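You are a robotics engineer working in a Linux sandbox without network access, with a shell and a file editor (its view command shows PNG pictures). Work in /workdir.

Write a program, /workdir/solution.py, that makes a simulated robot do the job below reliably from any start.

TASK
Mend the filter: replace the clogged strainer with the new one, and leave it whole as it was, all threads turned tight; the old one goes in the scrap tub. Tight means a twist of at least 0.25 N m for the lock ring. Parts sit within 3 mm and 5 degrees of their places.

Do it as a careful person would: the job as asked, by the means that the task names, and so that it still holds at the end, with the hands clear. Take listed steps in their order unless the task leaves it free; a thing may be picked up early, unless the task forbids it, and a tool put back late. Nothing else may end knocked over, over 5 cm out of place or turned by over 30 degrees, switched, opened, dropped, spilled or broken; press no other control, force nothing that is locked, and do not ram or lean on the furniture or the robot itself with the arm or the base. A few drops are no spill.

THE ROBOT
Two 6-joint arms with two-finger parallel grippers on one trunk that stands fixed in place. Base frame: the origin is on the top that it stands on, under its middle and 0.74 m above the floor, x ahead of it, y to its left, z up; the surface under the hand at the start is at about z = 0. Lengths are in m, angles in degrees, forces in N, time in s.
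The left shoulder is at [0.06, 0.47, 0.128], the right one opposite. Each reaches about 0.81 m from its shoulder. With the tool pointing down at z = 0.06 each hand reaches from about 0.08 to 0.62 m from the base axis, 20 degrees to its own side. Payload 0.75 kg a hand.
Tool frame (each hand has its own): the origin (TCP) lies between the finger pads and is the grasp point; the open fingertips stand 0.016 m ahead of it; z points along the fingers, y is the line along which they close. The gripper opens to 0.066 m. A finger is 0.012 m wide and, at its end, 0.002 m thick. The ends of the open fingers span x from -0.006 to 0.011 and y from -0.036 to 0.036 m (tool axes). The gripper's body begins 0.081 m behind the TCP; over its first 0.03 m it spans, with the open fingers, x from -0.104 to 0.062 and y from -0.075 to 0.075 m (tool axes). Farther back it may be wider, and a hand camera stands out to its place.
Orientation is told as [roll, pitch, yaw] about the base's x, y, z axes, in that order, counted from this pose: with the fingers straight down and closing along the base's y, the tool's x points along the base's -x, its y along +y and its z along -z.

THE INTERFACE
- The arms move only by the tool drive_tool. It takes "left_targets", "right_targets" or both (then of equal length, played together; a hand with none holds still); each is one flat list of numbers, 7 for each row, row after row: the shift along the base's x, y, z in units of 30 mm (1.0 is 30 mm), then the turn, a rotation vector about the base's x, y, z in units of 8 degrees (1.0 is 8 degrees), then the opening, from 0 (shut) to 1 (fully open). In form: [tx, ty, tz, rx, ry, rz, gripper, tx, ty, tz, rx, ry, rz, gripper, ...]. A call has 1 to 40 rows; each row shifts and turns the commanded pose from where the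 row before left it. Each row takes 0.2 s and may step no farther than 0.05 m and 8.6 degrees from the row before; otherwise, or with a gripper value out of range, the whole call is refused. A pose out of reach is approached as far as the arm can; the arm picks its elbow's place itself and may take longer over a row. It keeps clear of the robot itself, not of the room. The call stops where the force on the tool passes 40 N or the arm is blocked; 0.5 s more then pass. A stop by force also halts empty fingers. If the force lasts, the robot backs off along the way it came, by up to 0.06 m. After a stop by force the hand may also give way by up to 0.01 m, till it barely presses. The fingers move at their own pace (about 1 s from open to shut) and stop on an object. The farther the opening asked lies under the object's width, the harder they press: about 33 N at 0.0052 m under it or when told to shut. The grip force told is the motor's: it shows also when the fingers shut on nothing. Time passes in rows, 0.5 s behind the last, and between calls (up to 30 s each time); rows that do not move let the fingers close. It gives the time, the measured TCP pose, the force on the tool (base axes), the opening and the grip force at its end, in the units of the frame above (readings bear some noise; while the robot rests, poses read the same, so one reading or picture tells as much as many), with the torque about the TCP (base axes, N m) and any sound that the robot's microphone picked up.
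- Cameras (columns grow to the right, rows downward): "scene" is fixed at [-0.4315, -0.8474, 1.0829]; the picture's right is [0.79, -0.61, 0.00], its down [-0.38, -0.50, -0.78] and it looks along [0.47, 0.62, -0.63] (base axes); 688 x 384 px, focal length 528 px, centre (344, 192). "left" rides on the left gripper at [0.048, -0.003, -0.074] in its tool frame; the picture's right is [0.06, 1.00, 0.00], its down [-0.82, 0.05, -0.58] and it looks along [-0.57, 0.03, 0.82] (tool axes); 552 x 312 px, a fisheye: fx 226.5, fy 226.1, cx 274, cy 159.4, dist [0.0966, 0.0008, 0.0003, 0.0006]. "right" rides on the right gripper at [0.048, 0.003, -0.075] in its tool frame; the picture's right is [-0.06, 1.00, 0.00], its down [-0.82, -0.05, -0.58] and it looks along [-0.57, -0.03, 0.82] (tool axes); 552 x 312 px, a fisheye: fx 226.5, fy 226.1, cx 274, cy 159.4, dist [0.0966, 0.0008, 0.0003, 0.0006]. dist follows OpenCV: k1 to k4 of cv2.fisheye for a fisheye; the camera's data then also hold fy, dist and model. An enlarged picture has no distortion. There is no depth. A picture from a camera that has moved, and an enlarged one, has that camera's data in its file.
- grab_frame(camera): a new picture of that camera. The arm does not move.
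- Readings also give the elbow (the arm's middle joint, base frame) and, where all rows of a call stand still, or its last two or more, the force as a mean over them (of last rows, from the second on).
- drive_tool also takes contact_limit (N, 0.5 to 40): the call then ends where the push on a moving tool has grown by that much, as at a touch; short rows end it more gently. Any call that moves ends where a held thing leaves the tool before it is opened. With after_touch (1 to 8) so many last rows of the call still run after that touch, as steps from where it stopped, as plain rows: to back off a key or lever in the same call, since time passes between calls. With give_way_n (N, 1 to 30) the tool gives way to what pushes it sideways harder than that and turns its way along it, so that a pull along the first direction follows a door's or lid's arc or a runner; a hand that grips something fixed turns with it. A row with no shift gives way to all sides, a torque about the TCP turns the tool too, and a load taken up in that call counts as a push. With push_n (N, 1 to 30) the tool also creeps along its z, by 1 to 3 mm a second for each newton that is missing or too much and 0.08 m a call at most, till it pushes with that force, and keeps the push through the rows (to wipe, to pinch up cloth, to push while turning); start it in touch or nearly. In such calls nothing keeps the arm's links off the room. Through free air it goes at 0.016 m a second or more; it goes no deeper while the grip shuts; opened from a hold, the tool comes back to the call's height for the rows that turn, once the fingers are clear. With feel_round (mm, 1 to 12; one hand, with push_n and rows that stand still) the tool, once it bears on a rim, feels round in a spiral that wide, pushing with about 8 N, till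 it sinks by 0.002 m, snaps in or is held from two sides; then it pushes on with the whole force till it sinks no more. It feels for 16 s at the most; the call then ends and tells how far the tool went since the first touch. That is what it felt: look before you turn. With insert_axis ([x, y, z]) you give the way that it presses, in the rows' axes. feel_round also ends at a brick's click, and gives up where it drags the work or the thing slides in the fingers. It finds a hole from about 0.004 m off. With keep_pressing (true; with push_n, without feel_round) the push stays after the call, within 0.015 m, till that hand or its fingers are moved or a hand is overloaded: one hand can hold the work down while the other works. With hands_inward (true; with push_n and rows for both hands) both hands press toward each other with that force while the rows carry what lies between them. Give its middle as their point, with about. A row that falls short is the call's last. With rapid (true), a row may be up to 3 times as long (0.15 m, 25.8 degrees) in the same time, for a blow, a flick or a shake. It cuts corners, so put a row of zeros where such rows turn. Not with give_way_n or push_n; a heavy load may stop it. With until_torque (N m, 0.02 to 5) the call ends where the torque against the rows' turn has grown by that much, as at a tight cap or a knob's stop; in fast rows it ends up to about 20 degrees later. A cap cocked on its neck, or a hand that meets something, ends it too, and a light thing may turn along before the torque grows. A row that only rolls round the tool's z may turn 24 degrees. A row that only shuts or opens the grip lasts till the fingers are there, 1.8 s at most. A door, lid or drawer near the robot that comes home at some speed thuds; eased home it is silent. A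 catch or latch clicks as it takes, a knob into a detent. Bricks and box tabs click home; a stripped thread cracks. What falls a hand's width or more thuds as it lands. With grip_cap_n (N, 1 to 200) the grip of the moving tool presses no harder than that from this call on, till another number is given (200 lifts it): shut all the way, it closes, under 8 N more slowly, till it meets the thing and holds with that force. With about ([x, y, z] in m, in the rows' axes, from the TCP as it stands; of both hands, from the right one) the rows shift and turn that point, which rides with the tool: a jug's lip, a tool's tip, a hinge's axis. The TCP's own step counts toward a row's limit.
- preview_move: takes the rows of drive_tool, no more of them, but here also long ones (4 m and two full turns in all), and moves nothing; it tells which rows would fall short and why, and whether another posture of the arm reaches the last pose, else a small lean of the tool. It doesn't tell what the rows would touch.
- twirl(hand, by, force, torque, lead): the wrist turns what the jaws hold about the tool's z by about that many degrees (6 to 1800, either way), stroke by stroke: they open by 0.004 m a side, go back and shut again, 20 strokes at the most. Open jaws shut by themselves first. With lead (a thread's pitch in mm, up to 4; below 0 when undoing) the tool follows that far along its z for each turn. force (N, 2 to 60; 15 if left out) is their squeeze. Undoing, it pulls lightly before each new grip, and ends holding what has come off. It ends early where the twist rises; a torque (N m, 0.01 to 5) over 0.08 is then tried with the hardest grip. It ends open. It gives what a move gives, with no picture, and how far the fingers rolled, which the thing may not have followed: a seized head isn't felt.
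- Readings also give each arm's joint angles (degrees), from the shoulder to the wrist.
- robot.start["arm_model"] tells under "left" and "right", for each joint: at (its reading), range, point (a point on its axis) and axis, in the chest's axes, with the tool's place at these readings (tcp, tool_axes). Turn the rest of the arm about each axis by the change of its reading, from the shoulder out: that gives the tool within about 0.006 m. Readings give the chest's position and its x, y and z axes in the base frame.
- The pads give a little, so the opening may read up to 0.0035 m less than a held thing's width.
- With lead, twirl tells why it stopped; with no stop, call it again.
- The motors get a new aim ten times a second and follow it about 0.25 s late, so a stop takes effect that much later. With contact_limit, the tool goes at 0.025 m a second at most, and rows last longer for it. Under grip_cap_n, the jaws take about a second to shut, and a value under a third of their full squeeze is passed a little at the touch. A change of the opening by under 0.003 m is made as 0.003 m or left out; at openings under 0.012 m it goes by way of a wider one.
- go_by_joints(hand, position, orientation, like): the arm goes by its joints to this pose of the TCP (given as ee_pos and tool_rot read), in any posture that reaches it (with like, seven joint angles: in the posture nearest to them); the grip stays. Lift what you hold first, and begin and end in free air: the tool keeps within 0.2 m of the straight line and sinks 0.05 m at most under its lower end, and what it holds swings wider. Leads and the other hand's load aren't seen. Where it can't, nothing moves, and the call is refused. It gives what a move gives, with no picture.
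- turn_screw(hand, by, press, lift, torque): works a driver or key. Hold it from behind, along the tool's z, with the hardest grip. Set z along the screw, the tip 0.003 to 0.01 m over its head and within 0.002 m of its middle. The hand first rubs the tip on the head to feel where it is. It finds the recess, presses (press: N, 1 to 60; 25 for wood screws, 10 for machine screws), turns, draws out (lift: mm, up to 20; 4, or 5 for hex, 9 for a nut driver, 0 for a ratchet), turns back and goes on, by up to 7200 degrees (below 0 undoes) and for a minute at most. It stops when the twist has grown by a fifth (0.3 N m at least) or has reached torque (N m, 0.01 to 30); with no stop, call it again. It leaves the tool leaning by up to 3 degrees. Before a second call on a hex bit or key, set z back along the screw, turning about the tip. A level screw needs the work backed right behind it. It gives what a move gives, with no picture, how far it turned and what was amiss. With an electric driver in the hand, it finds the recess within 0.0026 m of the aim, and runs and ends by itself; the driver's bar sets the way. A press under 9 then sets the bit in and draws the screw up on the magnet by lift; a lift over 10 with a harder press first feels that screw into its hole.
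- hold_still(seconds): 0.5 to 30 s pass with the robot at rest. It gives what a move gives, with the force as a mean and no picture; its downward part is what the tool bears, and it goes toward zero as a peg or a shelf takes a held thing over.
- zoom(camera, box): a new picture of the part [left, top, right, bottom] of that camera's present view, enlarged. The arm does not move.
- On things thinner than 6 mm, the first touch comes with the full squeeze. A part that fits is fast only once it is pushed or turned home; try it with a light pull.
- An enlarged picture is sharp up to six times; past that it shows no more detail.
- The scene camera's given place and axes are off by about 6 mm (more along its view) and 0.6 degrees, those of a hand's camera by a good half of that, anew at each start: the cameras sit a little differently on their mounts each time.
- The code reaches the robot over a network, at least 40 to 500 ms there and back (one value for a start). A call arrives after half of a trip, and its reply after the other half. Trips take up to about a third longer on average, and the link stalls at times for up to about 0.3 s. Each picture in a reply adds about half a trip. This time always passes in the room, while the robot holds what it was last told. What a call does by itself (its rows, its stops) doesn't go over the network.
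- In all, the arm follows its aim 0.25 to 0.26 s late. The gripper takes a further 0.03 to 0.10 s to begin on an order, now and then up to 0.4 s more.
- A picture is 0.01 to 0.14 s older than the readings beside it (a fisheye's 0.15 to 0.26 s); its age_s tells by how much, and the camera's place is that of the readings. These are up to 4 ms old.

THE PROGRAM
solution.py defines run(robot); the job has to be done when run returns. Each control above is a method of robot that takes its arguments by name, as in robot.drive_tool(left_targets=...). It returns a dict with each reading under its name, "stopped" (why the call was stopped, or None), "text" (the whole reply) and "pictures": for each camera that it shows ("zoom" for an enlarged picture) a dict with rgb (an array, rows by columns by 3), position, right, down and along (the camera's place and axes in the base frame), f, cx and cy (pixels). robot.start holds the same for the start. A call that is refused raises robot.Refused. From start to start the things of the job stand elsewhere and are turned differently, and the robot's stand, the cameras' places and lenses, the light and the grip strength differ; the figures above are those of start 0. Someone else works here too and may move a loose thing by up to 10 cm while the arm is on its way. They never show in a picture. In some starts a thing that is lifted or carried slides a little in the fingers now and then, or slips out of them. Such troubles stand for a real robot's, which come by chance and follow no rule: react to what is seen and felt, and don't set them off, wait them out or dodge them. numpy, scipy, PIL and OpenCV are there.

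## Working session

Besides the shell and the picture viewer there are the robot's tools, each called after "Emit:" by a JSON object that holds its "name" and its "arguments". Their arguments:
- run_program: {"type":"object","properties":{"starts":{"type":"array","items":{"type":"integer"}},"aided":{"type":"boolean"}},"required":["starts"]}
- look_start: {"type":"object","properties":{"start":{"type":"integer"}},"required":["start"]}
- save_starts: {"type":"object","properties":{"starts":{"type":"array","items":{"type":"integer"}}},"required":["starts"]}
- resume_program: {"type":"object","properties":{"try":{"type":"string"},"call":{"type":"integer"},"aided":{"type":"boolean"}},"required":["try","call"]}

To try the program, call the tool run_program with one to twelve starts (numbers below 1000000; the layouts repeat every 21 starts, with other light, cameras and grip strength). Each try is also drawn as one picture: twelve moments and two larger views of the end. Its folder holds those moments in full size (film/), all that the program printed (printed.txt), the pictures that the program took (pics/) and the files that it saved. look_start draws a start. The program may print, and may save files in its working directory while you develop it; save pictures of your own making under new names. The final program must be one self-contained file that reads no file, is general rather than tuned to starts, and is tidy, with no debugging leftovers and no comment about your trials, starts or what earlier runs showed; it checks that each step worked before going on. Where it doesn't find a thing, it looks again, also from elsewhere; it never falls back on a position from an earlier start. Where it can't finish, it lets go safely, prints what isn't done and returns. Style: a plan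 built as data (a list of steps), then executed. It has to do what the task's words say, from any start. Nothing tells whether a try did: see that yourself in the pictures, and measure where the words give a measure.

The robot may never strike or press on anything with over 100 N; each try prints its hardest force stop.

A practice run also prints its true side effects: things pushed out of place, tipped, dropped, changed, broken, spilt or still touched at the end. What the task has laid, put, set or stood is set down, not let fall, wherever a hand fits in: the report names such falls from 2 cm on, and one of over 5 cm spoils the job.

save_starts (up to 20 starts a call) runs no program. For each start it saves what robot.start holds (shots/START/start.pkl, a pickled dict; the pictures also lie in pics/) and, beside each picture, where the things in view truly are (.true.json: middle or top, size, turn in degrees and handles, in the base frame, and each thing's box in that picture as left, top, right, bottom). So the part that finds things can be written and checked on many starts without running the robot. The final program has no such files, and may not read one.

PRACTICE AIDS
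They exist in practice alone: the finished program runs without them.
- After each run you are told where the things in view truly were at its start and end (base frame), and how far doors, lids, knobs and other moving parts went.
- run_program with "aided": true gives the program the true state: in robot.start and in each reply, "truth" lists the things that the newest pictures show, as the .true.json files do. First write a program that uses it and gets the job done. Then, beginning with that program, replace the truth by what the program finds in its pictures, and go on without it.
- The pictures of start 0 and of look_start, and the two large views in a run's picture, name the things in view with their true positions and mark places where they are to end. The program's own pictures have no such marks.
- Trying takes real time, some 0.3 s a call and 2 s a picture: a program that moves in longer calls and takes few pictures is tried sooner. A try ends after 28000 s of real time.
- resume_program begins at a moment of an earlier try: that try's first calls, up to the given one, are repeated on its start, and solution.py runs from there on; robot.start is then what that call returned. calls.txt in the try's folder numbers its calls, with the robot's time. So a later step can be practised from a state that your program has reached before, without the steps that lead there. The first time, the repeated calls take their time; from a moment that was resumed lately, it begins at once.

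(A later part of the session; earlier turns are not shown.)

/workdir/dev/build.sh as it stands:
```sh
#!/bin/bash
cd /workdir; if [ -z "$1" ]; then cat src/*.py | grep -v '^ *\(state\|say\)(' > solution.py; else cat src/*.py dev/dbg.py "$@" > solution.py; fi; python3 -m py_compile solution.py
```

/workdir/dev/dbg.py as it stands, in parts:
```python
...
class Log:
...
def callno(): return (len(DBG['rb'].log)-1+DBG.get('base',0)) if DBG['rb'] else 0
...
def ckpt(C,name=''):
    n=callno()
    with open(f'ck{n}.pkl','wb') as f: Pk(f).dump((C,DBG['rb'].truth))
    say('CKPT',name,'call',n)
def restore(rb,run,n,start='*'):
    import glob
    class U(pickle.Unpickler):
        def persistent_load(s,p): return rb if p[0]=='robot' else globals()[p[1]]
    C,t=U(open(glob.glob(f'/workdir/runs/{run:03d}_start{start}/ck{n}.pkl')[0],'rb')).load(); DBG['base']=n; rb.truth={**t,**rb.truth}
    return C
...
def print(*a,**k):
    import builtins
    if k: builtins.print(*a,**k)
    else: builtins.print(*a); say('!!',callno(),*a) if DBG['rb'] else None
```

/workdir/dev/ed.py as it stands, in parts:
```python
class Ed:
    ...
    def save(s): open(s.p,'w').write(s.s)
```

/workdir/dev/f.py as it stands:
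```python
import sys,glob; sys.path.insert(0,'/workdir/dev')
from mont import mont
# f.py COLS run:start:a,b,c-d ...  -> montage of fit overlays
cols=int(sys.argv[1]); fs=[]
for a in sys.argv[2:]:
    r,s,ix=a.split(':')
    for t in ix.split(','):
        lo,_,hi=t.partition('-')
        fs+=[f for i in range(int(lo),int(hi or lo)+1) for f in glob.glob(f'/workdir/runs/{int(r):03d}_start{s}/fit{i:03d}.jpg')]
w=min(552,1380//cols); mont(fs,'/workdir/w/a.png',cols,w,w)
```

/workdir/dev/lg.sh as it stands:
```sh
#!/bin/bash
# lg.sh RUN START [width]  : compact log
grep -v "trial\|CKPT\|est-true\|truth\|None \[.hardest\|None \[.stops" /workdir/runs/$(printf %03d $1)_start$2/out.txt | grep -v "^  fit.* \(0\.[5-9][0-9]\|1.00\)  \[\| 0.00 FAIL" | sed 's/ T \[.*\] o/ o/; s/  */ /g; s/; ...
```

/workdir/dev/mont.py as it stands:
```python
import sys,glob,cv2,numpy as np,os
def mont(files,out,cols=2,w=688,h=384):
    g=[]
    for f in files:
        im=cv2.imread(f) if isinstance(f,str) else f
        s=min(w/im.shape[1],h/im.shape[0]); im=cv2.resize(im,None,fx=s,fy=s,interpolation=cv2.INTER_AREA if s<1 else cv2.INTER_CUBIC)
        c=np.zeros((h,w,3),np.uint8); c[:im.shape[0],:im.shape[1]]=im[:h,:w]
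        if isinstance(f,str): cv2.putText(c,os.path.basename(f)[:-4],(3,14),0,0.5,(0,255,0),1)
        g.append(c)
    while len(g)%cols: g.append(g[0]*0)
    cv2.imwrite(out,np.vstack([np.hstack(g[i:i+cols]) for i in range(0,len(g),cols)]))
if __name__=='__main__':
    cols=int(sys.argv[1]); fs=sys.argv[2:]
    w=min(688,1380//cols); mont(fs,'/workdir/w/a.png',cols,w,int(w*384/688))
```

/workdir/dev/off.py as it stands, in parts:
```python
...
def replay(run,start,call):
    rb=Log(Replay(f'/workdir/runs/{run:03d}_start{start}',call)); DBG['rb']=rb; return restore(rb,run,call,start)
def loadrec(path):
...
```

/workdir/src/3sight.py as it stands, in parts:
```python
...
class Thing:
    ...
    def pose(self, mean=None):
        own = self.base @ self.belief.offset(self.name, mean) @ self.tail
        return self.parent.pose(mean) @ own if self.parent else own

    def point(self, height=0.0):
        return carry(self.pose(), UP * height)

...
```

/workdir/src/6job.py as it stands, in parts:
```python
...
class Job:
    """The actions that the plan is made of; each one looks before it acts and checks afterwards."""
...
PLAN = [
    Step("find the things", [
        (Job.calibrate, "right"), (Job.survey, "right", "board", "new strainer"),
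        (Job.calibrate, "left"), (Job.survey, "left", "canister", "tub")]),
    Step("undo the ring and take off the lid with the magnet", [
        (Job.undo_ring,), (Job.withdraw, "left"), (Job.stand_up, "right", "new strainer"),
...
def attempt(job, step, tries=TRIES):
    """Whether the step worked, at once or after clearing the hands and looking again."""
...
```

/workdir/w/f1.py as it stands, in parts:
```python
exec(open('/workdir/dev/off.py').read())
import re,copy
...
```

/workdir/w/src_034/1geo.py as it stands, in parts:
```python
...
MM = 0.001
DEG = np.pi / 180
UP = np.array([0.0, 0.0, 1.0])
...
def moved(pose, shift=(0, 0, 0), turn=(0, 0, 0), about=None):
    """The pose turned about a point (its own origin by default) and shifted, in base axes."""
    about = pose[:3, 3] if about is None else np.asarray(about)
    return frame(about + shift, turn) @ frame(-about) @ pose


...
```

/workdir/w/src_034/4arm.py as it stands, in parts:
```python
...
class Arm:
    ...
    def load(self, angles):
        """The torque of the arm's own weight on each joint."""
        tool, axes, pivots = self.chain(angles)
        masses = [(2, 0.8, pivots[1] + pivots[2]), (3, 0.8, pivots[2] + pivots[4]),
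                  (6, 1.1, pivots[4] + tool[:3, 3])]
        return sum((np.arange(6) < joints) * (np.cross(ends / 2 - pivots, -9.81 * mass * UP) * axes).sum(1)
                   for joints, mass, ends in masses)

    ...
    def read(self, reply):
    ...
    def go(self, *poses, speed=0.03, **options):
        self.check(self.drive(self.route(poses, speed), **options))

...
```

```bash
cd /workdir; dev/lg.sh 36 54 190 | head -130
```

```text
== 0 find the things call 0
== 1 undo the ring and take off the lid with the magnet call 21
[38] reached right p [180.5 75.1 84.8] miss [ 0.7 -0.8 -1.4] [-0.1 0.3 -0.2] F [ 0.2 3. -2.5] o 66.0
[51] reached left p [187.2 76.6 121.2] miss [-0.6 0.2 -0.8] [ 0.2 0. -0.2] F [0.2 0.7 0.9] o 66.0
[57] gripped, ring 101.9 left p [187.8 75.7 121.8] miss [ 0. -0.6 -0.1] [-0.1 0.1 0.2] F [-1.7 2.1 1.2] o 58.5
[59] turned 11.7 rose -0.0 twist -0.04 R 0.03 left p [189.2 75.9 121.8] miss [ 1. -0.2 -0.1] [ 0.2 -0.1 -0.2] F [ 0.9 -5.8 0.9] o 58.1
[65] gripped, ring 102.0 left p [186.3 77.3 120.9] miss [-1. 1. -1.1] [ 0.2 -0. -0.1] F [ 1.9 -3.8 -0. ] o 58.8
[67] turned 138.3 rose 0.6 twist -0.01 R 0.05 left p [185.6 80.9 121.6] miss [ 0.4 -1.4 -1.5] [-0.5 0.2 -0.9] F [ 2.4 -6. -0.3] o 58.8
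[73] gripped, ring 103.2 left p [187.2 75.8 123.1] miss [-0.3 -0.2 -0.1] [-0. -0.2 -0.4] F [ 0.9 -1.1 -0.5] o 58.5
[75] turned 138.5 rose 1.1 twist -0.06 R 0.04 left p [185.9 81.5 124.2] miss [-0.1 0.7 -1.1] [-0.2 0.2 -0.7] F [ 1. -2.2 1.6] o 58.5
[82] gripped, ring 104.3 left p [187.3 76. 123.2] miss [-0.3 0.4 -1.2] [ 0.2 0.1 -0.1] F [-1.3 2. -0.1] o 57.8
[84] turned 139.0 rose 1.0 twist -0.03 R 0.02 left p [186.6 80.7 124.2] miss [ 0.4 -0.2 -1.2] [-0.3 0.2 -0.2] F [ 2.6 -5. -1.1] o 57.8
[89] gripped, ring 105.6 left p [188.3 74.2 125.1] miss [ 0.4 -1.1 -0.5] [-0.3 -0.2 -0.2] F [-0.4 1.6 0.3] o 58.1
[91] turned 139.1 rose 1.0 twist -0.06 R 0.05 left p [186.9 82.6 126.1] miss [-0.3 3.4 -1.1] [-0.1 0.4 -0. ] F [ 0.7 1.3 -1.7] o 58.1
[98] gripped, ring 106.7 left p [187.4 76.2 125.7] miss [-0.7 1.1 -1. ] [ 0.1 0.1 -0.1] F [-2. 2.7 0.2] o 58.5
[100] turned 139.2 rose 1.0 twist 0.01 R 0.01 left p [186.2 80.4 126.7] miss [-0.1 -0.7 -1.1] [-0.4 0.2 -0. ] F [ 1.3 -4.2 0.3] o 58.5
[107] gripped, ring 107.9 left p [187.4 75.8 127.7] miss [-0.5 0.5 -0.2] [-0. -0.1 0. ] F [ 1.8 -3.4 0.1] o 58.8
[109] turned 139.0 rose 0.7 twist 0.01 R 0.03 left p [186.3 80.8 128.4] miss [-0. 0. -1.4] [-0.2 0.3 -0.1] F [ 2.5 -3.7 -1.4] o 58.8
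[115] gripped, ring 109.0 left p [187.9 75. 129.2] miss [-0. -0.4 0.2] [-0.2 0. -0.4] F [-0.1 -0.2 -1.2] o 58.8
[117] turned 139.0 rose 1.1 twist 0.00 R 0.07 left p [186.4 81.4 130.9] miss [-0.3 1.4 -7.4] [ 0.1 0.3 -0.2] F [ 2.1 -3.4 -1. ] o 58.8
[123] gripped, ring 110.1 left p [188. 74.5 129.8] miss [ 0.2 -0.8 -0.3] [-0.1 0. 0. ] F [-1.5 2.7 0.1] o 58.5
[125] turned 139.2 rose 6.7 twist -0.04 R -0.04 left p [187.8 81.2 136.7] miss [ 0.9 1.7 -2.2] [-0.2 0. -0. ] F [ 0.9 -3. -0.7] o 58.5
[146] reached right p [ -31.1 -240. 27. ] miss [ 0. -0.7 -0. ] [-0.2 0. 0. ] F [-0.8 -0.3 1.3] o 55.1
[151] hover [ 1.9 -1.2 8.8] right p [ 154. -297.7 163. ] F [-2. -0.8 -0.2] o 35.4
[154] hover [-0.2 -0.7 -0.3] right p [ 152.1 -297.8 153.8] F [-1.7 -0.1 -0.8] o 35.4
[156] rise 13 [-1.2 -1.1 1.1] right p [ 151.4 -297.5 142.2] F [0.6 1.3 1.7] o 35.4
[158] rise 2 [-0.1 -0.1 -0.5] right p [ 152.4 -297.2 129.5] F [0.1 1.2 2.5] o 35.4
[158] release [-0.1 -0.1 1.5] right p [ 152.4 -297.2 129.5] F [0.1 1.2 2.5] o 35.4
 fit46 c161 R board 0.24 FAIL [0. 0. 0.] [0. 0.] 0.7s
 fit47 c161 R new strainer 0.25 FAIL [0. 0. 0.] [0. 0.] 0.5s
!! 162 Trying to undo the ring and take off the lid with the magnet: the new strainer does not sit right in the board
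[197] reached right p [183.5 73.5 85.7] miss [-0.6 -0. -0.6] [-0.1 -0.1 0.2] F [-0.6 1.2 1. ] o 66.0
[212] reached left p [187.5 76.7 129.8] miss [-0.3 0.4 -1.6] [ 0.3 -0. -0.1] F [ 1.2 -4. -0.5] o 66.0
[216] gripped, ring 111.6 left p [187.9 76. 133.4] miss [-0.1 -0.4 1.9] [-0.4 -0.2 0.4] F [ 0.4 -1.5 -0.4] o 58.5
[218] turned 139.4 rose 8.4 twist -0.08 R 0.02 left p [186.7 81.9 142.2] miss [ 0. 1. -0.3] [-0.3 0. -0.4] F [ 1.5 -3.9 0.2] o 58.5
[239] reached right p [185.8 76.3 174.6] miss [ 0.3 -0.6 1. ] [-0.2 0.1 -0.1] F [-1.1 -1.6 0.6] o 59.8
 # 241 drive_tool None ['heard: pop']
[241] lifted right p [186. 77.1 194.8] miss [-0.2 0.9 0.9] [-0.1 0.1 0.2] F [-0.8 -1.4 -3.5] o 42.2
raised? ring [0.58 0.86 0.31] 1862
 # 244 drive_tool None ['heard: snap']
!! 246 Trying to undo the ring and take off the lid with the magnet: the lid does not come out alone
[276] reached right p [184.8 72.4 86.2] miss [ 0.2 0.3 -0. ] [-0. -0. 0.3] F [-1.4 -2.8 2.2] o 66.0
[288] reached left p [187.6 75.7 131.2] miss [-0.5 0.2 -0. ] [ 0. 0.1 -0.1] F [ 0.2 -0.1 1.5] o 66.0
[294] gripped, ring 111.2 left p [188.3 75.1 131. ] miss [ 0.3 -0.2 -0.2] [-0.3 -0. 0.1] F [ 1.9 -4.8 0.2] o 58.8
[296] turned 139.2 rose 8.7 twist -0.03 R -0.02 left p [188.1 80.8 139.7] miss [ 1. 0.8 -0.5] [-0.1 -0. -0.3] F [ 1.1 -3.8 -0.6] o 58.8
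[321] reached right p [186.5 78.4 174. ] miss [0.2 0.4 0. ] [ 0.1 -0.1 0.1] F [ 0.1 4.7 -0.3] o 60.9
[323] lifted right p [185.7 77.9 194.9] miss [-0.2 -0.3 -2.4] [-0.3 -0.1 0.2] F [ 0.3 0. -4.9] o 42.2
raised? ring [0.27 0.53 0.61] 1735
raised? sheath [0. 0.] 0
raised? sheath [0.19 0.29] 973
[332] hover [-1. -2.6 10. ] right p [ 271.2 -301.8 195. ] F [2.5 2.1 0.5] o 42.2
[335] hover [ 0.1 1.1 -0.2] right p [ 269.4 -302.4 184.8] F [1.9 0.6 0.3] o 42.2
[337] rise 38 [0.5 0.5 0. ] right p [ 271.2 -301.6 172. ] F [ 0.2 -1.2 0.8] o 42.2
[339] rise 15 [-0.1 -0.1 0.5] right p [ 270. -301.3 149.5] F [ 0.9 0.2 -0.1] o 42.2
[341] rise -2 [0.4 0.4 1.6] right p [ 271.1 -300.9 134.1] F [-0.9 -0.1 3.1] o 42.2
[343] release [ 1.7 1.8 -0.1] right p [ 271.5 -301.1 134. ] F [ 0.2 -1.4 4.3] o 42.2
== 2 take out the sheath call 346
[358] reached right p [188.3 70.8 155.3] miss [-1.2 0.1 0.1] [ 0.1 -0. -0. ] F [-0.6 -4.8 -0.9] o 41.8
[360] lifted right p [189.7 72. 175.2] miss [ 1.4 0.8 -2.2] [-0.5 -0.1 0. ] F [-0.4 0.1 -2.1] o 23.1
raised? old strainer [0.22 0.5 ] 497
raised? old strainer [0.26 0.51] 1197
[368] hover [-1.5 -1.8 10.6] right p [ 277.8 -180.9 186. ] F [0.8 3.3 0.4] o 22.4
[372] hover [-1. 0.3 -0.7] right p [ 278.7 -179.9 174.7] F [-1.1 -1.9 -1.4] o 22.4
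[374] rise 38 [ 1. -0.6 0.9] right p [ 279.8 -180.3 163.3] F [-0.9 -0.2 2.2] o 22.4
[376] rise 15 [ 0.1 0.6 -0.2] right p [ 279.1 -180. 139.1] F [0.7 0.1 1.4] o 22.4
[378] rise 0 [-0.2 -0.1 0.3] right p [ 279. -180.4 125.2] F [-0.1 0.2 4.4] o 22.4
[378] release [-0.2 -0.1 0.8] right p [ 279. -180.4 125.2] F [-0.1 0.2 4.4] o 22.4
== 3 lay the clogged strainer in the tub call 381
 fit123 c388 L old strainer 0.31 FAIL [0. 0. 0.] [0. 0.] 0.5s
 fit129 c393 L old strainer 0.43 [ 0.1 -0. -0. ] [0. 0.1] 0.5s
 fit131 c395 L old strainer 0.32 FAIL [0. 0. 0.] [0. 0.] 0.4s
[401] reached left p [189.8 76.3 132. ] miss [ 0. -0.2 0.8] [-0.2 0.2 0.3] F [-0.2 3.1 1.8] o 55.1
[410] hover [-1.7 -0.1 8.8] left p [168.4 231. 157.1] F [-2.4 3.2 -1.8] o 35.0
[413] hover [0.5 0.1 0.8] left p [172. 231.1 146.6] F [0.6 0. 1.3] o 35.0
[415] rise 103 [-1.2 -0.5 0.4] left p [171.8 230.6 133.6] F [0.5 0.5 1.5] o 35.0
[418] rise 45 [-0.5 0.8 0.2] left p [173. 232.1 74.5] F [-0.7 0.1 1. ] o 35.0
[420] rise 15 [-0.5 -0.4 -1.2] left p [172.7 231.5 45. ] F [ 0.1 -0.2 1.4] o 35.0
[422] rise 2 [-0.9 0. -2.2] left p [172.5 231.9 31.3] F [-0.1 -1.6 1. ] o 35.0
[423] release [ 0.6 -0.3 1.2] left p [173. 231.4 31.2] F [-0.8 3.7 -0.7] o 35.0
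== 4 put the new strainer in call 428
[438] reached right p [ 146.2 -299. 133.8] miss [ 0.4 -0.2 0.7] [ 0.1 -0.1 -0. ] F [1.5 0.6 1.3] o 54.4
 fit157 c443 R canister 0.46 [-0.5 1.1 0.2] [-0.1 -0.1] 0.5s
[444] hover [ 3.3 0.1 11.9] right p [192.6 70.1 258.3] F [-1.4 -6. -3. ] o 35.7
[449] hover [ 0.5 -0.7 -0.1] right p [189.8 70.8 246.2] F [1.9 5.3 2.8] o 35.7
[452] rise 97 [ 0.1 -0.5 -2.6] right p [189.7 71.5 230.7] F [1.6 6.8 2.5] o 35.7
[455] rise 45 [-1.3 0.2 -0.9] right p [188. 71.1 180.4] F [1.2 6.2 1.1] o 35.7
[458] rise 15 [-0.6 0.2 2.9] right p [188.3 70.1 154.4] F [0.5 1.6 1.8] o 35.7
[461] rise 2 [-1. 0.6 1. ] right p [188.3 70.3 139.5] F [ 0.5 -0.1 1.3] o 35.7
[463] release [ 0.2 -0.3 1.4] right p [189.7 70.8 137.9] F [1.4 5.7 0.1] o 35.7
== 5 put the sheath back call 466
[475] reached right p [ 278.4 -180. 125. ] miss [ 0.2 1. -0.5] [-0.2 -0.2 0.2] F [ 1.8 2. -0.1] o 42.5
[481] hover [ 2.7 1.8 14.9] right p [191. 71.8 267.4] F [-0.7 -4.2 -2.2] o 22.4
[485] hover [-0.7 -0.8 -0.6] right p [188.9 70.3 251.9] F [1.1 7.2 2.1] o 22.4
[488] rise 85 [-0.9 -0.6 -0. ] right p [188.8 70.1 239.4] F [1.3 6.4 0.9] o 22.4
[491] rise 45 [-1.9 -0.5 0.4] right p [188.1 70.1 199.9] F [0.4 4.2 0.5] o 22.4
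[494] rise 15 [-0.2 2.6 2.6] right p [189.4 72.8 172.1] F [ 0.1 -0.2 2.3] o 22.4
[499] rise 0 [ 0.5 -0.2 0.3] right p [190.1 70.5 155.3] F [0.4 0.8 1.8] o 22.4
[499] release [ 0.5 -0.2 0.8] right p [190.1 70.5 155.3] F [0.4 0.8 1.8] o 22.4
== 6 put the lid back with the magnet call 502
[515] reached right p [ 271.9 -300.1 133.1] miss [-0.2 -0.5 0.2] [0.1 0.1 0. ] F [ 0.5 0.1 -1.3] o 60.5
[521] hover [ 0.1 -4.1 12.1] right p [189.2 67.3 292.5] F [-1.2 -6.5 -6.4] o 42.2
[526] hover [ 0. -0.8 -0.1] right p [189.3 69.6 280.2] F [0.7 7.1 0.8] o 42.2
[529] rise 93 [-0.4 -0.7 0.3] right p [189.1 69.4 267.7] F [1.6 7.8 0.4] o 41.8
[532] rise 45 [-0.9 -1.5 0.8] right p [188.6 68.6 220.2] F [1.5 6.6 0.2] o 41.8
[535] rise 15 [0.5 0.4 1.3] right p [189.3 70.1 191. ] F [ 0.4 0.2 -0.5] o 41.8
 fit240 c537 R lid 0.44 [-0. 0. -0.1] [-0. -0.] 2.4s
 fit242 c538 L lid 0.43 [0. 0.1 0.1] [ 0. -0.] 2.2s
[538] rise -2 [1.3 0.8 2. ] right p [190.2 69.9 175.1] F [ 0.1 1.1 -0.6] o 41.8
[540] release [ 1.2 2.5 -0.6] right p [190.4 70.8 173.9] F [1.6 3.4 6.2] o 42.2
== 7 tighten the ring call 543
[555] reached right p [188.4 65.7 86.5] miss [-0.3 -0.6 0.3] [ 0. -0.2 0.2] F [-1.3 -3.2 0.8] o 66.0
[567] reached left p [192. 70.7 130.3] miss [ 0.2 -0.1 -1. ] [ 0.3 -0.1 -0.2] F [-1.7 3.4 -0.3] o 66.0
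[574] gripped, ring 111.4 left p [190.4 76.6 131.1] miss [-0.4 0.3 -0.3] [-0. -0.2 0.2] F [ 2.7 -4.1 0.2] o 58.8
[576] turned -139.5 rose -1.0 twist 0.02 R -0.01 left p [191.7 71.1 130.1] miss [ 0.1 -0.6 1.2] [-0.2 0.1 0.4] F [ 0.5 2.5 -0.3] o 58.8
[581] gripped, ring 110.2 left p [190.7 75.9 130.6] miss [ 0.2 -0.6 0.4] [ 0. -0. -0.1] F [ 1.8 -3.5 -0.2] o 58.8
 # 583 drive_tool stopped in row 19 (left hand): the torque grew by the amount asked
[583] turned -70.8 rose -0.6 twist 0.01 R 0.01 left p [192.7 73.9 130.1] miss [0.9 3. 1.7] [ 0.3 0.1 69.2] F [0.6 2.7 1. ] o 58.8
[590] gripped, ring 109.8 left p [190.7 76.8 129.6] miss [-0.1 0.2 -0.2] [0.1 0.1 0.2] F [ 0.8 -0.4 -0.6] o 58.5
[592] turned -139.2 rose -1.1 twist 0.01 R -0.04 left p [191.8 70.8 128.5] miss [-0. -1. 1.1] [ 0.2 -0.6 0.7] F [0. 1.6 0.1] o 58.1
[599] gripped, ring 108.6 left p [190.6 76. 128.7] miss [-0.3 -0.4 0.1] [-0.2 -0.2 0. ] F [ 0.1 -1.8 4.5] o 57.8
[601] turned -139.2 rose -1.1 twist 0.00 R -0.1 left p [191.4 71.5 127.7] miss [-0.3 0.4 1.1] [ 0.2 -0.1 0.8] F [-1.1 5.8 -1.2] o 57.8
[608] gripped, ring 107.3 left p [191.1 77.2 127. ] miss [ 0.2 0.6 -0.4] [0.2 0.1 0. ] F [0.1 0.2 2.1] o 58.5
[610] turned -139.7 rose -1.4 twist 0.03 R -0.02 left p [192.3 70.7 125.7] miss [ 0.1 -1.5 0.9] [ 0.1 -0.4 0.3] F [-0.3 1.4 -4.8] o 58.5
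[616] gripped, ring 106.0 left p [190.8 76.7 127.2] miss [-0.3 -0. 1.2] [0. 0. 0.] F [ 1.7 -3.1 -0. ] o 58.8
 # 618 drive_tool stopped in row 22 (left hand): the torque grew by the amount asked
[618] turned -85.6 rose -0.7 twist 0.04 R -0.04 left p [194. 73.1 126.6] miss [2. 1.4 1.5] [ 0.3 -0.3 54.3] F [-0.4 1.7 -0.1] o 58.8
[625] gripped, ring 105.5 left p [191.3 76.4 124. ] miss [ 0.1 -0.2 -1.6] [ 0.2 -0. -0.2] F [-0.8 2.9 0.5] o 58.5
 # 627 drive_tool stopped in row 18 (left hand): the torque grew by the amount asked
[627] turned -68.1 rose -0.5 twist -0.03 R -0.03 left p [194.1 74.2 123.6] miss [1.6 2.7 1.8] [ 0.3 -0.4 72. ] F [-0.3 1.1 0.2] o 58.5
[633] gripped, ring 104.9 left p [192.3 70.6 124.6] miss [-0.2 -0.6 -0.2] [-0.1 -0.3 0.4] F [ 0.1 -2.3 -0.3] o 57.8
```

```bash
cd /workdir
grep -h "lifted right" -A1 runs/03[2-6]_*/out.txt | grep -B1 "raised? ring" | grep lifted | sed 's/.*miss//; s/ T .*//' | head -40
cat > solution.py <<'P'
import pickle, numpy as np
def run(robot):
    log=pickle.load(open('/workdir/runs/036_start37/log.pkl','rb'))
    def show(tag):
        r=robot.grab_frame(camera='scene'); T={t['name']:t for t in r['truth'] if 'centre' in t}
        print(tag,' | '.join(f"{n[-4:]} {(np.array(T[n]['centre'])*1e3).round(1)} y{T[n]['yaw']:.1f} t{T[n]['tilt']}" for n in ('filter canister','filter lid','lock ring','red magnet') if n in T))
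    show('114')
    for i in range(115,138):
        n,kw,_=log[i]
        if n in('drive_tool','go_by_joints'):
            r=getattr(robot,n)(**kw); k=[k for k in kw if 'targets' in k]; show(f"{i} {k[0][0] if k else ''} {len(kw[k[0]])//7 if k else ''} g{kw[k[0]][-1] if k else 0:.1f}")
P
```

```text
(no output)
```

Emit:
{"name": "resume_program", "arguments": {"try": "036_start37", "call": 114, "aided": true}}

```text
start 37: the program ran to its end; ended at 258 s after 33 calls; force stops 0; side effects: mf magnet is still touched; picture: runs/037_start37/film.png
truly, at the start (base frame, m): filter canister middle [0.223, 0.004, 0.058], turned -92.0 degrees; strainer middle [0.287, -0.189, 0.069], turned -40.0 degrees; filter lid middle [0.223, 0.004, 0.136], turned -92.0 degrees; lock ring middle [0.223, 0.004, 0.112], turned -92.0 degrees; red magnet middle [0.223, 0.004, 0.111], turned -92.0 degrees; scrap tub top [0.224, 0.221, 0.004], turned -83.0 degrees; leaflet middle [0.455, 0.38, 0.133], turned -101.0 degrees; scrap tub middle [0.224, 0.221, 0.025], turned -83.0 degrees; service board middle [0.266, -0.255, 0.027], turned -89.0 degrees
truly, at the end (base frame, m): filter canister middle [0.22, 0.004, 0.058], turned -92.0 degrees; strainer middle [0.287, -0.189, 0.069], turned -40.0 degrees; filter lid middle [0.22, 0.005, 0.149], turned -91.0 degrees; lock ring middle [0.22, 0.005, 0.125], turned -46.0 degrees; red magnet middle [0.22, 0.005, 0.124], turned -91.0 degrees; scrap tub top [0.224, 0.221, 0.004], turned -83.0 degrees; scrap tub middle [0.224, 0.221, 0.025], turned -83.0 degrees; service board middle [0.266, -0.255, 0.027], turned -89.0 degrees; leaflet middle [0.455, 0.38, 0.133], turned -101.0 degrees
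114 ster [223.   7.  58.] y-92.0 t0 |  lid [223.   7. 136.] y-92.0 t0 | ring [223.   7. 121.] y177.0 t0 | gnet [223.   7. 111.] y-92.0 t0
116 l 34 g0.0 ster [222.   8.  58.] y-92.0 t0 |  lid [222.   7. 136.] y-91.0 t0 | ring [222.   6. 128.] y-44.0 t0 | gnet [222.   7. 111.] y-91.0 t0
117 l 1 g1.0 ster [222.   8.  58.] y-92.0 t0 |  lid [222.   7. 136.] y-91.0 t0 | ring [222.   7. 122.] y-45.0 t0 | gnet [222.   7. 111.] y-91.0 t0
118 l 6 g1.0 ster [222.   8.  58.] y-92.0 t0 |  lid [222.   7. 136.] y-91.0 t0 | ring [222.   7. 122.] y-45.0 t0 | gnet [222.   7. 111.] y-91.0 t0
119 r 1 g1.0 ster [222.   8.  58.] y-92.0 t0 |  lid [222.   7. 136.] y-91.0 t0 | ring [222.   8. 121.] y-45.0 t0 | gnet [222.   7. 111.] y-91.0 t0
120 r 6 g1.0 ster [222.   8.  58.] y-92.0 t0 |  lid [222.   7. 136.] y-91.0 t0 | ring [222.   8. 121.] y-45.0 t0 | gnet [222.   7. 111.] y-91.0 t0
122 l 38 g1.0 ster [222.   8.  58.] y-92.0 t0 |  lid [222.   7. 136.] y-91.0 t0 | ring [222.   8. 121.] y-45.0 t0 | gnet [222.   7. 111.] y-91.0 t0
124 r 20 g1.0 ster [222.   8.  58.] y-92.0 t0 |  lid [222.   7. 136.] y-91.0 t0 | ring [222.   8. 121.] y-45.0 t0 | gnet [222.   7. 111.] y-91.0 t0
125   g0.0 ster [222.   8.  58.] y-92.0 t0 |  lid [222.   7. 136.] y-91.0 t0 | ring [222.   8. 121.] y-45.0 t0 | gnet [222.   7. 111.] y-91.0 t0
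127 r 11 g1.0 ster [222.   8.  58.] y-92.0 t0 |  lid [222.   7. 136.] y-91.0 t0 | ring [222.   8. 121.] y-45.0 t0 | gnet [222.   7. 111.] y-91.0 t0
128 r 1 g0.9 ster [222.   8.  58.] y-92.0 t0 |  lid [222.   7. 136.] y-91.0 t0 | ring [222.   8. 121.] y-45.0 t0 | gnet [222.   7. 111.] y-91.0 t0
130 r 4 g0.9 ster [222.   8.  58.] y-92.0 t0 |  lid [222.   7. 136.] y-91.0 t0 | ring [222.   8. 121.] y-45.0 t0 | gnet [222.   7. 111.] y-91.0 t0
132 r 3 g0.9 ster [222.   8.  58.] y-92.0 t0 |  lid [222.   7. 136.] y-91.0 t0 | ring [222.   8. 121.] y-45.0 t0 | gnet [222.   7. 111.] y-91.0 t0
133 r 3 g0.9 ster [222.   8.  58.] y-92.0 t0 |  lid [222.   7. 136.] y-91.0 t0 | ring [222.   8. 121.] y-45.0 t0 | gnet [222.   7. 111.] y-91.0 t0
134 r 4 g0.9 ster [222.   8.  58.] y-92.0 t0 |  lid [222.   7. 136.] y-91.0 t0 | ring [222.   8. 121.] y-45.0 t0 | gnet [222.   7. 111.] y-91.0 t0
136 r 1 g0.0 ster [222.   8.  58.] y-92.0 t0 |  lid [222.   7. 136.] y-91.0 t0 | ring [222.   8. 121.] y-45.0 t0 | gnet [222.   7. 111.] y-91.0 t0
137 r 5 g0.0 ster [220.   4.  58.] y-92.0 t0 |  lid [220.   5. 149.] y-91.0 t1 | ring [220.   5. 125.] y-46.0 t1 | gnet [220.   5. 124.] y-91.0 t1
```

```bash
cd /workdir; grep -n "fit4[0-7] \|lifted\|raised" runs/036_start37/out.txt | head -20 | cut -c1-170; python3 dev/f.py 3 36:37:40-47; for f in runs/03[2-6]_*/out.txt; do grep -m1 "lifted right" $f | sed 's/.*miss//; s/ T .*//'; done
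```

```text
65:  fit40 c135 R lid 0.71  [-0. -0. -0.] [0. 0.] 1.4s
67:[137] lifted right p [229.4   2.3 181.6] miss [ -2.1  -2.5 -11.7] [-1.6  0.5  0. ] F [-0.5 -3.7 -9.8] T [ 0.16 -0.06  0.04] o 41.8
68:  fit41 c138 R lid 0.92  [-0.4 -0.3  0.1] [ 0.1 -0.5] 0.2s
69:raised? ring [0.38 0.81 0.41] 820
70:  fit42 c139 L canister 0.69  [-2.3 -4.7 -1.7] [ 0.3 -0.3] 0.7s
71:raised? sheath [0.15 0.18] 19
72:  fit43 c142 L canister 0.06 FAIL [0. 0. 0.] [0. 0.] 0.7s
73:raised? sheath [0.32 0.25] 718
74:[148] lifted right p [232.1   2.9 184.3] miss [ 0.5 -1.8 -9. ] [-1.1  0.3 -0.2] F [-2.  -4.3 -9.6] T [ 0.03 -0.05 -0.03] o 41.6
75:  fit44 c149 R lid 0.94  [-0.1  0.   0. ] [-0.  -0.2] 0.2s
76:raised? ring [0.36 0.63 0.57] 1333
77:  fit45 c150 L canister 0.08 FAIL [0. 0. 0.] [0. 0.] 0.7s
78:raised? sheath [1.49 1.4 ] 1
79:  fit46 c153 L canister 0.07 FAIL [0. 0. 0.] [0. 0.] 0.9s
80:raised? sheath [0.28 0.25] 815
82:  fit47 c157 R lid 0.45  [-7.2  0.7  3. ] [-0.6 -9.2] 2.0s
 [-0.   0.6 -5.8] [-0.5  0.2  0.1] F [-1.5 -5.  -3.7]
 [ 0.  -0.  -5.8] [-0.7  0.3  0.1] F [-2.1 -4.3 -2.5]
 [ 0.3 -0.6 -5.4] [-0.7  0.4 -0.3] F [-1.8 -2.3 -1.9]
 [-0.1 -1.4 -7.6] [-1.   0.4 -0.2] F [-1.2 -2.5 -2.5]
 [-0.9 -0.1 -4.2] [-0.2  0.2  0. ] F [-0.4  0.3 -3.3]
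 [-0.9 -1.  -9.6] [-0.9  0.4  0. ] F [ 0.6 -0.5 -3.4]
 [-0.2 -1.8 -8.3] [-0.7  0.  -0.2] F [-0.6 -1.2 -4. ]
 [-0.3 -2.2 -3.8] [-0.9  0.1 -0.1] F [-0.5 -2.4 -4.9]
 [-0.5 -1.2 -6. ] [-0.8  0.5 -0.1] F [-2.2 -2.2 -5. ]
 [-0.  -1.5 -5.3] [-0.5  0.1  0.2] F [-0.9  0.  -4. ]
 [-0.1 -0.9 -4.5] [-0.8  0.2  0.1] F [-0.1 -2.8 -4.6]
 [-0.5 -0.8 -6.4] [-0.7  0.4  0.2] F [-0.6 -1.9 -4.5]
 [-0.2  0.4 -6.5] [-0.7  0.2  0.2] F [ 0.3 -0.2 -5.2]
 [-1.5 -0.4 -5.3] [-0.8  0.4  0.4] F [-0.4 -1.1 -4.6]
 [-0.5 -0.7 -5. ] [-0.8  0.   0.3] F [-1.1 -0.5 -4. ]
 [ -2.1  -2.5 -11.7] [-1.6  0.5  0. ] F [-0.5 -3.7 -9.8]
 [-0.6 -1.5 -5. ] [-0.7  0.3  0.1] F [-1.  -1.  -3.4]
 [-0.2  0.9  0.9] [-0.1  0.1  0.2] F [-0.8 -1.4 -3.5]
```

View /workdir/w/a.png

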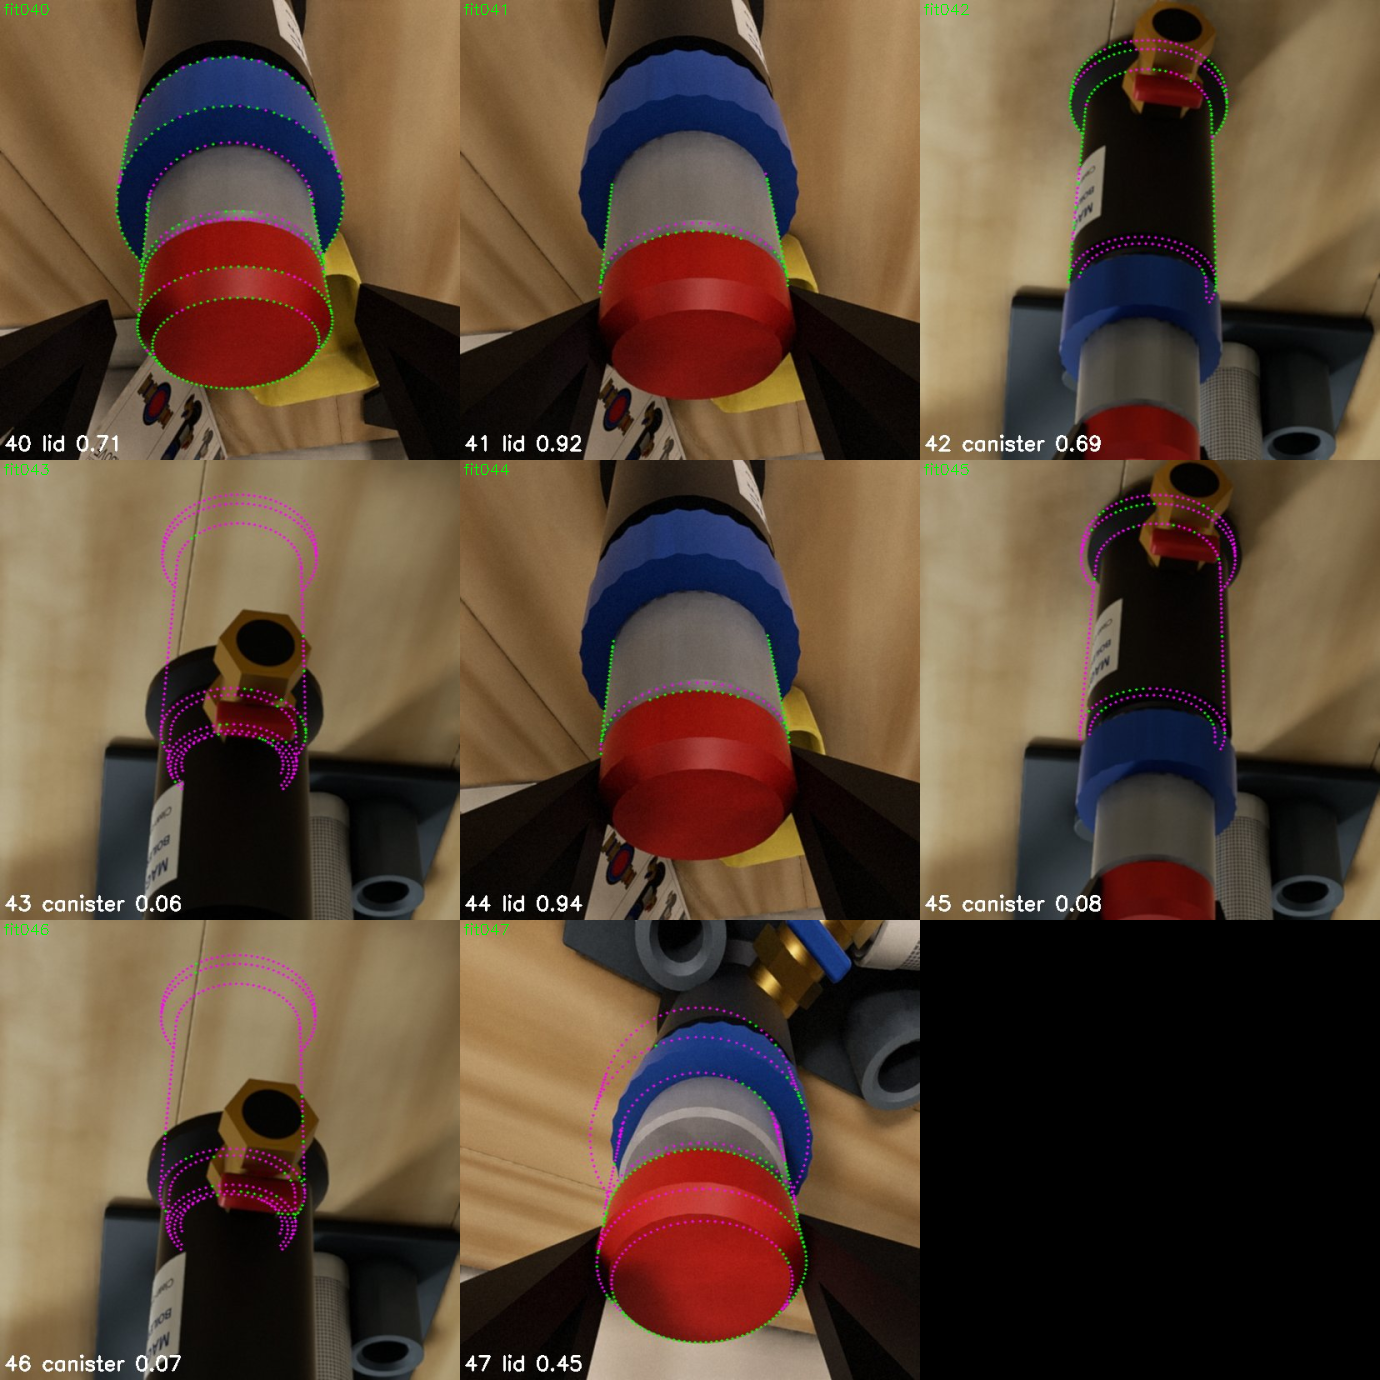

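```bash
cd /workdir; cat > dev/mkck.py <<'P'
# mkck.py RUN START FROM_CALL METHOD [nth] : replay offline, write ck<call>.pkl on entering Job.METHOD
import sys; exec(open('/workdir/dev/off.py').read())
run,start,call,meth=int(sys.argv[1]),sys.argv[2],int(sys.argv[3]),sys.argv[4]; nth=int(sys.argv[5]) if len(sys.argv)>5 else 1
def say(*a): pass
J,first,*again=replay(run,start,call); os.chdir(f'/workdir/runs/{run:03d}_start{start}')
orig=getattr(Job,meth); n=[0]
def hook(self,*a,**k):
    n[0]+=1
    if n[0]==nth: ckpt((self,step_i)); print('ckpt',callno()); os._exit(0)
    return orig(self,*a,**k)
setattr(Job,meth,hook)
for step_i,step in list(enumerate(PLAN))[first:]: attempt(J,step)
P
python3 -u dev/mkck.py 36 37 22 draw_out | tail -3
cat > dev/e20.py <<'P'
def run(robot):
    rb=Log(robot); DBG['rb']=rb
    J,_=restore(rb,36,136,37); R=J.right; lid=J.lid
    def show(tag):
        rb.grab_frame(camera='scene'); T=rb.truth
        print(tag,'F',R.force.round(1),' | '.join(f"{n[-4:]} {(np.array(T[n]['centre'])*1e3).round().astype(int)} y{T[n]['yaw']:.0f} t{T[n]['tilt']}" for n in ('filter canister','filter lid','lock ring') if n in T))
    start=R.pose(); ax=lid.point()
    at=lambda z,a: moved(start,UP*z*MM,UP*a*DEG,ax)
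    for name,way in [('straight',[(22,0),(35,0)]),('back',[(15,0),(15,15),(15,30),(35,30)])]:
        for z,a in way:
            R.go(at(z,a),speed=0.008,free=False); show(f'{name} {z} {a}')
    rb.save()
P
dev/build.sh dev/e20.py
```

```text
ckpt 136
```

Emit:
{"name": "resume_program", "arguments": {"try": "036_start37", "call": 136, "aided": true}}

```text
start 37: the program ran to its end; ended at 278 s after 14 calls; force stops 0; side effects: mf lid is still touched; mf magnet is still touched; picture: runs/038_start37/film.png
truly, at the start (base frame, m): filter canister middle [0.223, 0.004, 0.058], turned -92.0 degrees; strainer middle [0.287, -0.189, 0.069], turned -40.0 degrees; filter lid middle [0.223, 0.004, 0.136], turned -92.0 degrees; lock ring middle [0.223, 0.004, 0.112], turned -92.0 degrees; red magnet middle [0.223, 0.004, 0.111], turned -92.0 degrees; scrap tub top [0.224, 0.221, 0.004], turned -83.0 degrees; leaflet middle [0.455, 0.38, 0.133], turned -101.0 degrees; scrap tub middle [0.224, 0.221, 0.025], turned -83.0 degrees; service board middle [0.266, -0.255, 0.027], turned -89.0 degrees
truly, at the end (base frame, m): filter canister middle [0.222, 0.005, 0.073], turned -90.0 degrees; strainer middle [0.287, -0.189, 0.069], turned -40.0 degrees; filter lid middle [0.223, 0.005, 0.16], turned -61.0 degrees; lock ring middle [0.222, 0.005, 0.136], turned -47.0 degrees; red magnet middle [0.223, 0.005, 0.135], turned -61.0 degrees; scrap tub top [0.224, 0.221, 0.004], turned -83.0 degrees; scrap tub middle [0.224, 0.221, 0.025], turned -83.0 degrees; service board middle [0.266, -0.255, 0.027], turned -89.0 degrees; leaflet middle [0.455, 0.38, 0.133], turned -101.0 degrees
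straight 22 0 F [  0.4  -0.9 -10.2] ster [219   3  59] y-94 t1 |  lid [219   5 145] y-91 t1 | ring [219   4 122] y-50 t1
straight 35 0 F [ -1.5  -2.1 -11. ] ster [219   2  69] y-93 t1 |  lid [220   4 155] y-91 t1 | ring [220   4 132] y-50 t1
back 15 0 F [ 0.5  2.9 -2.4] ster [221   5  58] y-93 t0 |  lid [221   6 145] y-91 t0 | ring [221   5 121] y-50 t0
back 15 15 F [-2.2 -5.4 -3.5] ster [222   5  58] y-92 t0 |  lid [222   6 144] y-76 t0 | ring [222   5 121] y-49 t0
back 15 30 F [-2.3 -6.8 -3.9] ster [222   5  58] y-92 t0 |  lid [222   6 144] y-61 t0 | ring [222   5 121] y-49 t0
back 35 30 F [ -1.8  -4.4 -10.9] ster [222   5  73] y-90 t0 |  lid [223   5 159] y-61 t0 | ring [222   5 136] y-47 t0
```

```bash
cd /workdir
cat > dev/e20.py <<'P'
def run(robot):
    rb=Log(robot); DBG['rb']=rb
    J,_=restore(rb,36,136,37); R=J.right; lid=J.lid
    def show(tag):
        rb.grab_frame(camera='scene'); T=rb.truth
        print(tag,'F',R.force.round(1),' | '.join(f"{n[-4:]} {(np.array(T[n]['centre'])*1e3).round().astype(int)} y{T[n]['yaw']:.0f}" for n in ('filter canister','filter lid','lock ring') if n in T))
    start=R.pose(); ax=lid.point()
    at=lambda z,a,x=0,y=0: moved(start,np.array([x,y,z])*MM,UP*a*DEG,ax)
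    for x,y in [(0,0),(-3,0),(3,0),(0,-3),(0,3)]:
        R.go(at(30,15,x,y),speed=0.008,free=False); show(f'up {x} {y}')
        if R.force[2]<-8: break
        R.go(at(30,-15),at(-2,0),speed=0.008,free=False); show('   down')
    rb.save()
P
dev/build.sh dev/e20.py
```

```text
(no output)
```

Emit:
{"name": "resume_program", "arguments": {"try": "036_start37", "call": 136, "aided": true}}

```text
start 37: the program ran to its end; ended at 318 s after 30 calls; force stops 0; side effects: mf magnet is still touched; picture: runs/039_start37/film.png
truly, at the start (base frame, m): filter canister middle [0.223, 0.004, 0.058], turned -92.0 degrees; strainer middle [0.287, -0.189, 0.069], turned -40.0 degrees; filter lid middle [0.223, 0.004, 0.136], turned -92.0 degrees; lock ring middle [0.223, 0.004, 0.112], turned -92.0 degrees; red magnet middle [0.223, 0.004, 0.111], turned -92.0 degrees; scrap tub top [0.224, 0.221, 0.004], turned -83.0 degrees; leaflet middle [0.455, 0.38, 0.133], turned -101.0 degrees; scrap tub middle [0.224, 0.221, 0.025], turned -83.0 degrees; service board middle [0.266, -0.255, 0.027], turned -89.0 degrees
truly, at the end (base frame, m): filter canister middle [0.222, 0.006, 0.059], turned -68.0 degrees; strainer middle [0.287, -0.189, 0.069], turned -40.0 degrees; filter lid middle [0.223, 0.009, 0.137], turned -92.0 degrees; lock ring middle [0.222, 0.008, 0.122], turned -116.0 degrees; red magnet middle [0.223, 0.008, 0.112], turned -92.0 degrees; scrap tub top [0.224, 0.221, 0.004], turned -83.0 degrees; scrap tub middle [0.224, 0.221, 0.025], turned -83.0 degrees; service board middle [0.266, -0.255, 0.027], turned -89.0 degrees; leaflet middle [0.455, 0.38, 0.133], turned -101.0 degrees
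up 0 0 F [-1.5 -3.5 -4.1] ster [222   3  58] y-88 |  lid [222   7 157] y-76 | ring [222   6 134] y-37
   down F [-0.8 -0.6  6.9] ster [222   6  59] y-87 |  lid [223   9 136] y-92 | ring [222   8 122] y-38
up -3 0 F [-2.3 -4.5 -4. ] ster [220   2  58] y-85 |  lid [219   6 160] y-76 | ring [219   5 137] y-37
   down F [ 0.3 -0.8  9.9] ster [221   5  59] y-84 |  lid [223   9 137] y-92 | ring [222   8 123] y-52
up 3 0 F [-3.  -3.8 -3.5] ster [224   4  58] y-78 |  lid [226   6 158] y-76 | ring [226   5 135] y-40
   down F [-0.2 -0.6  6.5] ster [223   6  59] y-76 |  lid [223   8 136] y-92 | ring [223   8 122] y-79
up 0 -3 F [-0.5 -2.1 -3.7] ster [222  -2  58] y-71 |  lid [221   2 160] y-77 | ring [221   1 137] y-69
   down F [1.1 0.9 9.1] ster [223   5  59] y-71 |  lid [224   8 137] y-92 | ring [223   7 122] y-96
up 0 3 F [-2.1 -3.8 -3.4] ster [224   4  58] y-68 |  lid [221   8 158] y-76 | ring [221   5 134] y-88
   down F [-0.7 -1.1  9.1] ster [222   6  59] y-68 |  lid [223   9 137] y-92 | ring [222   8 122] y-116
```

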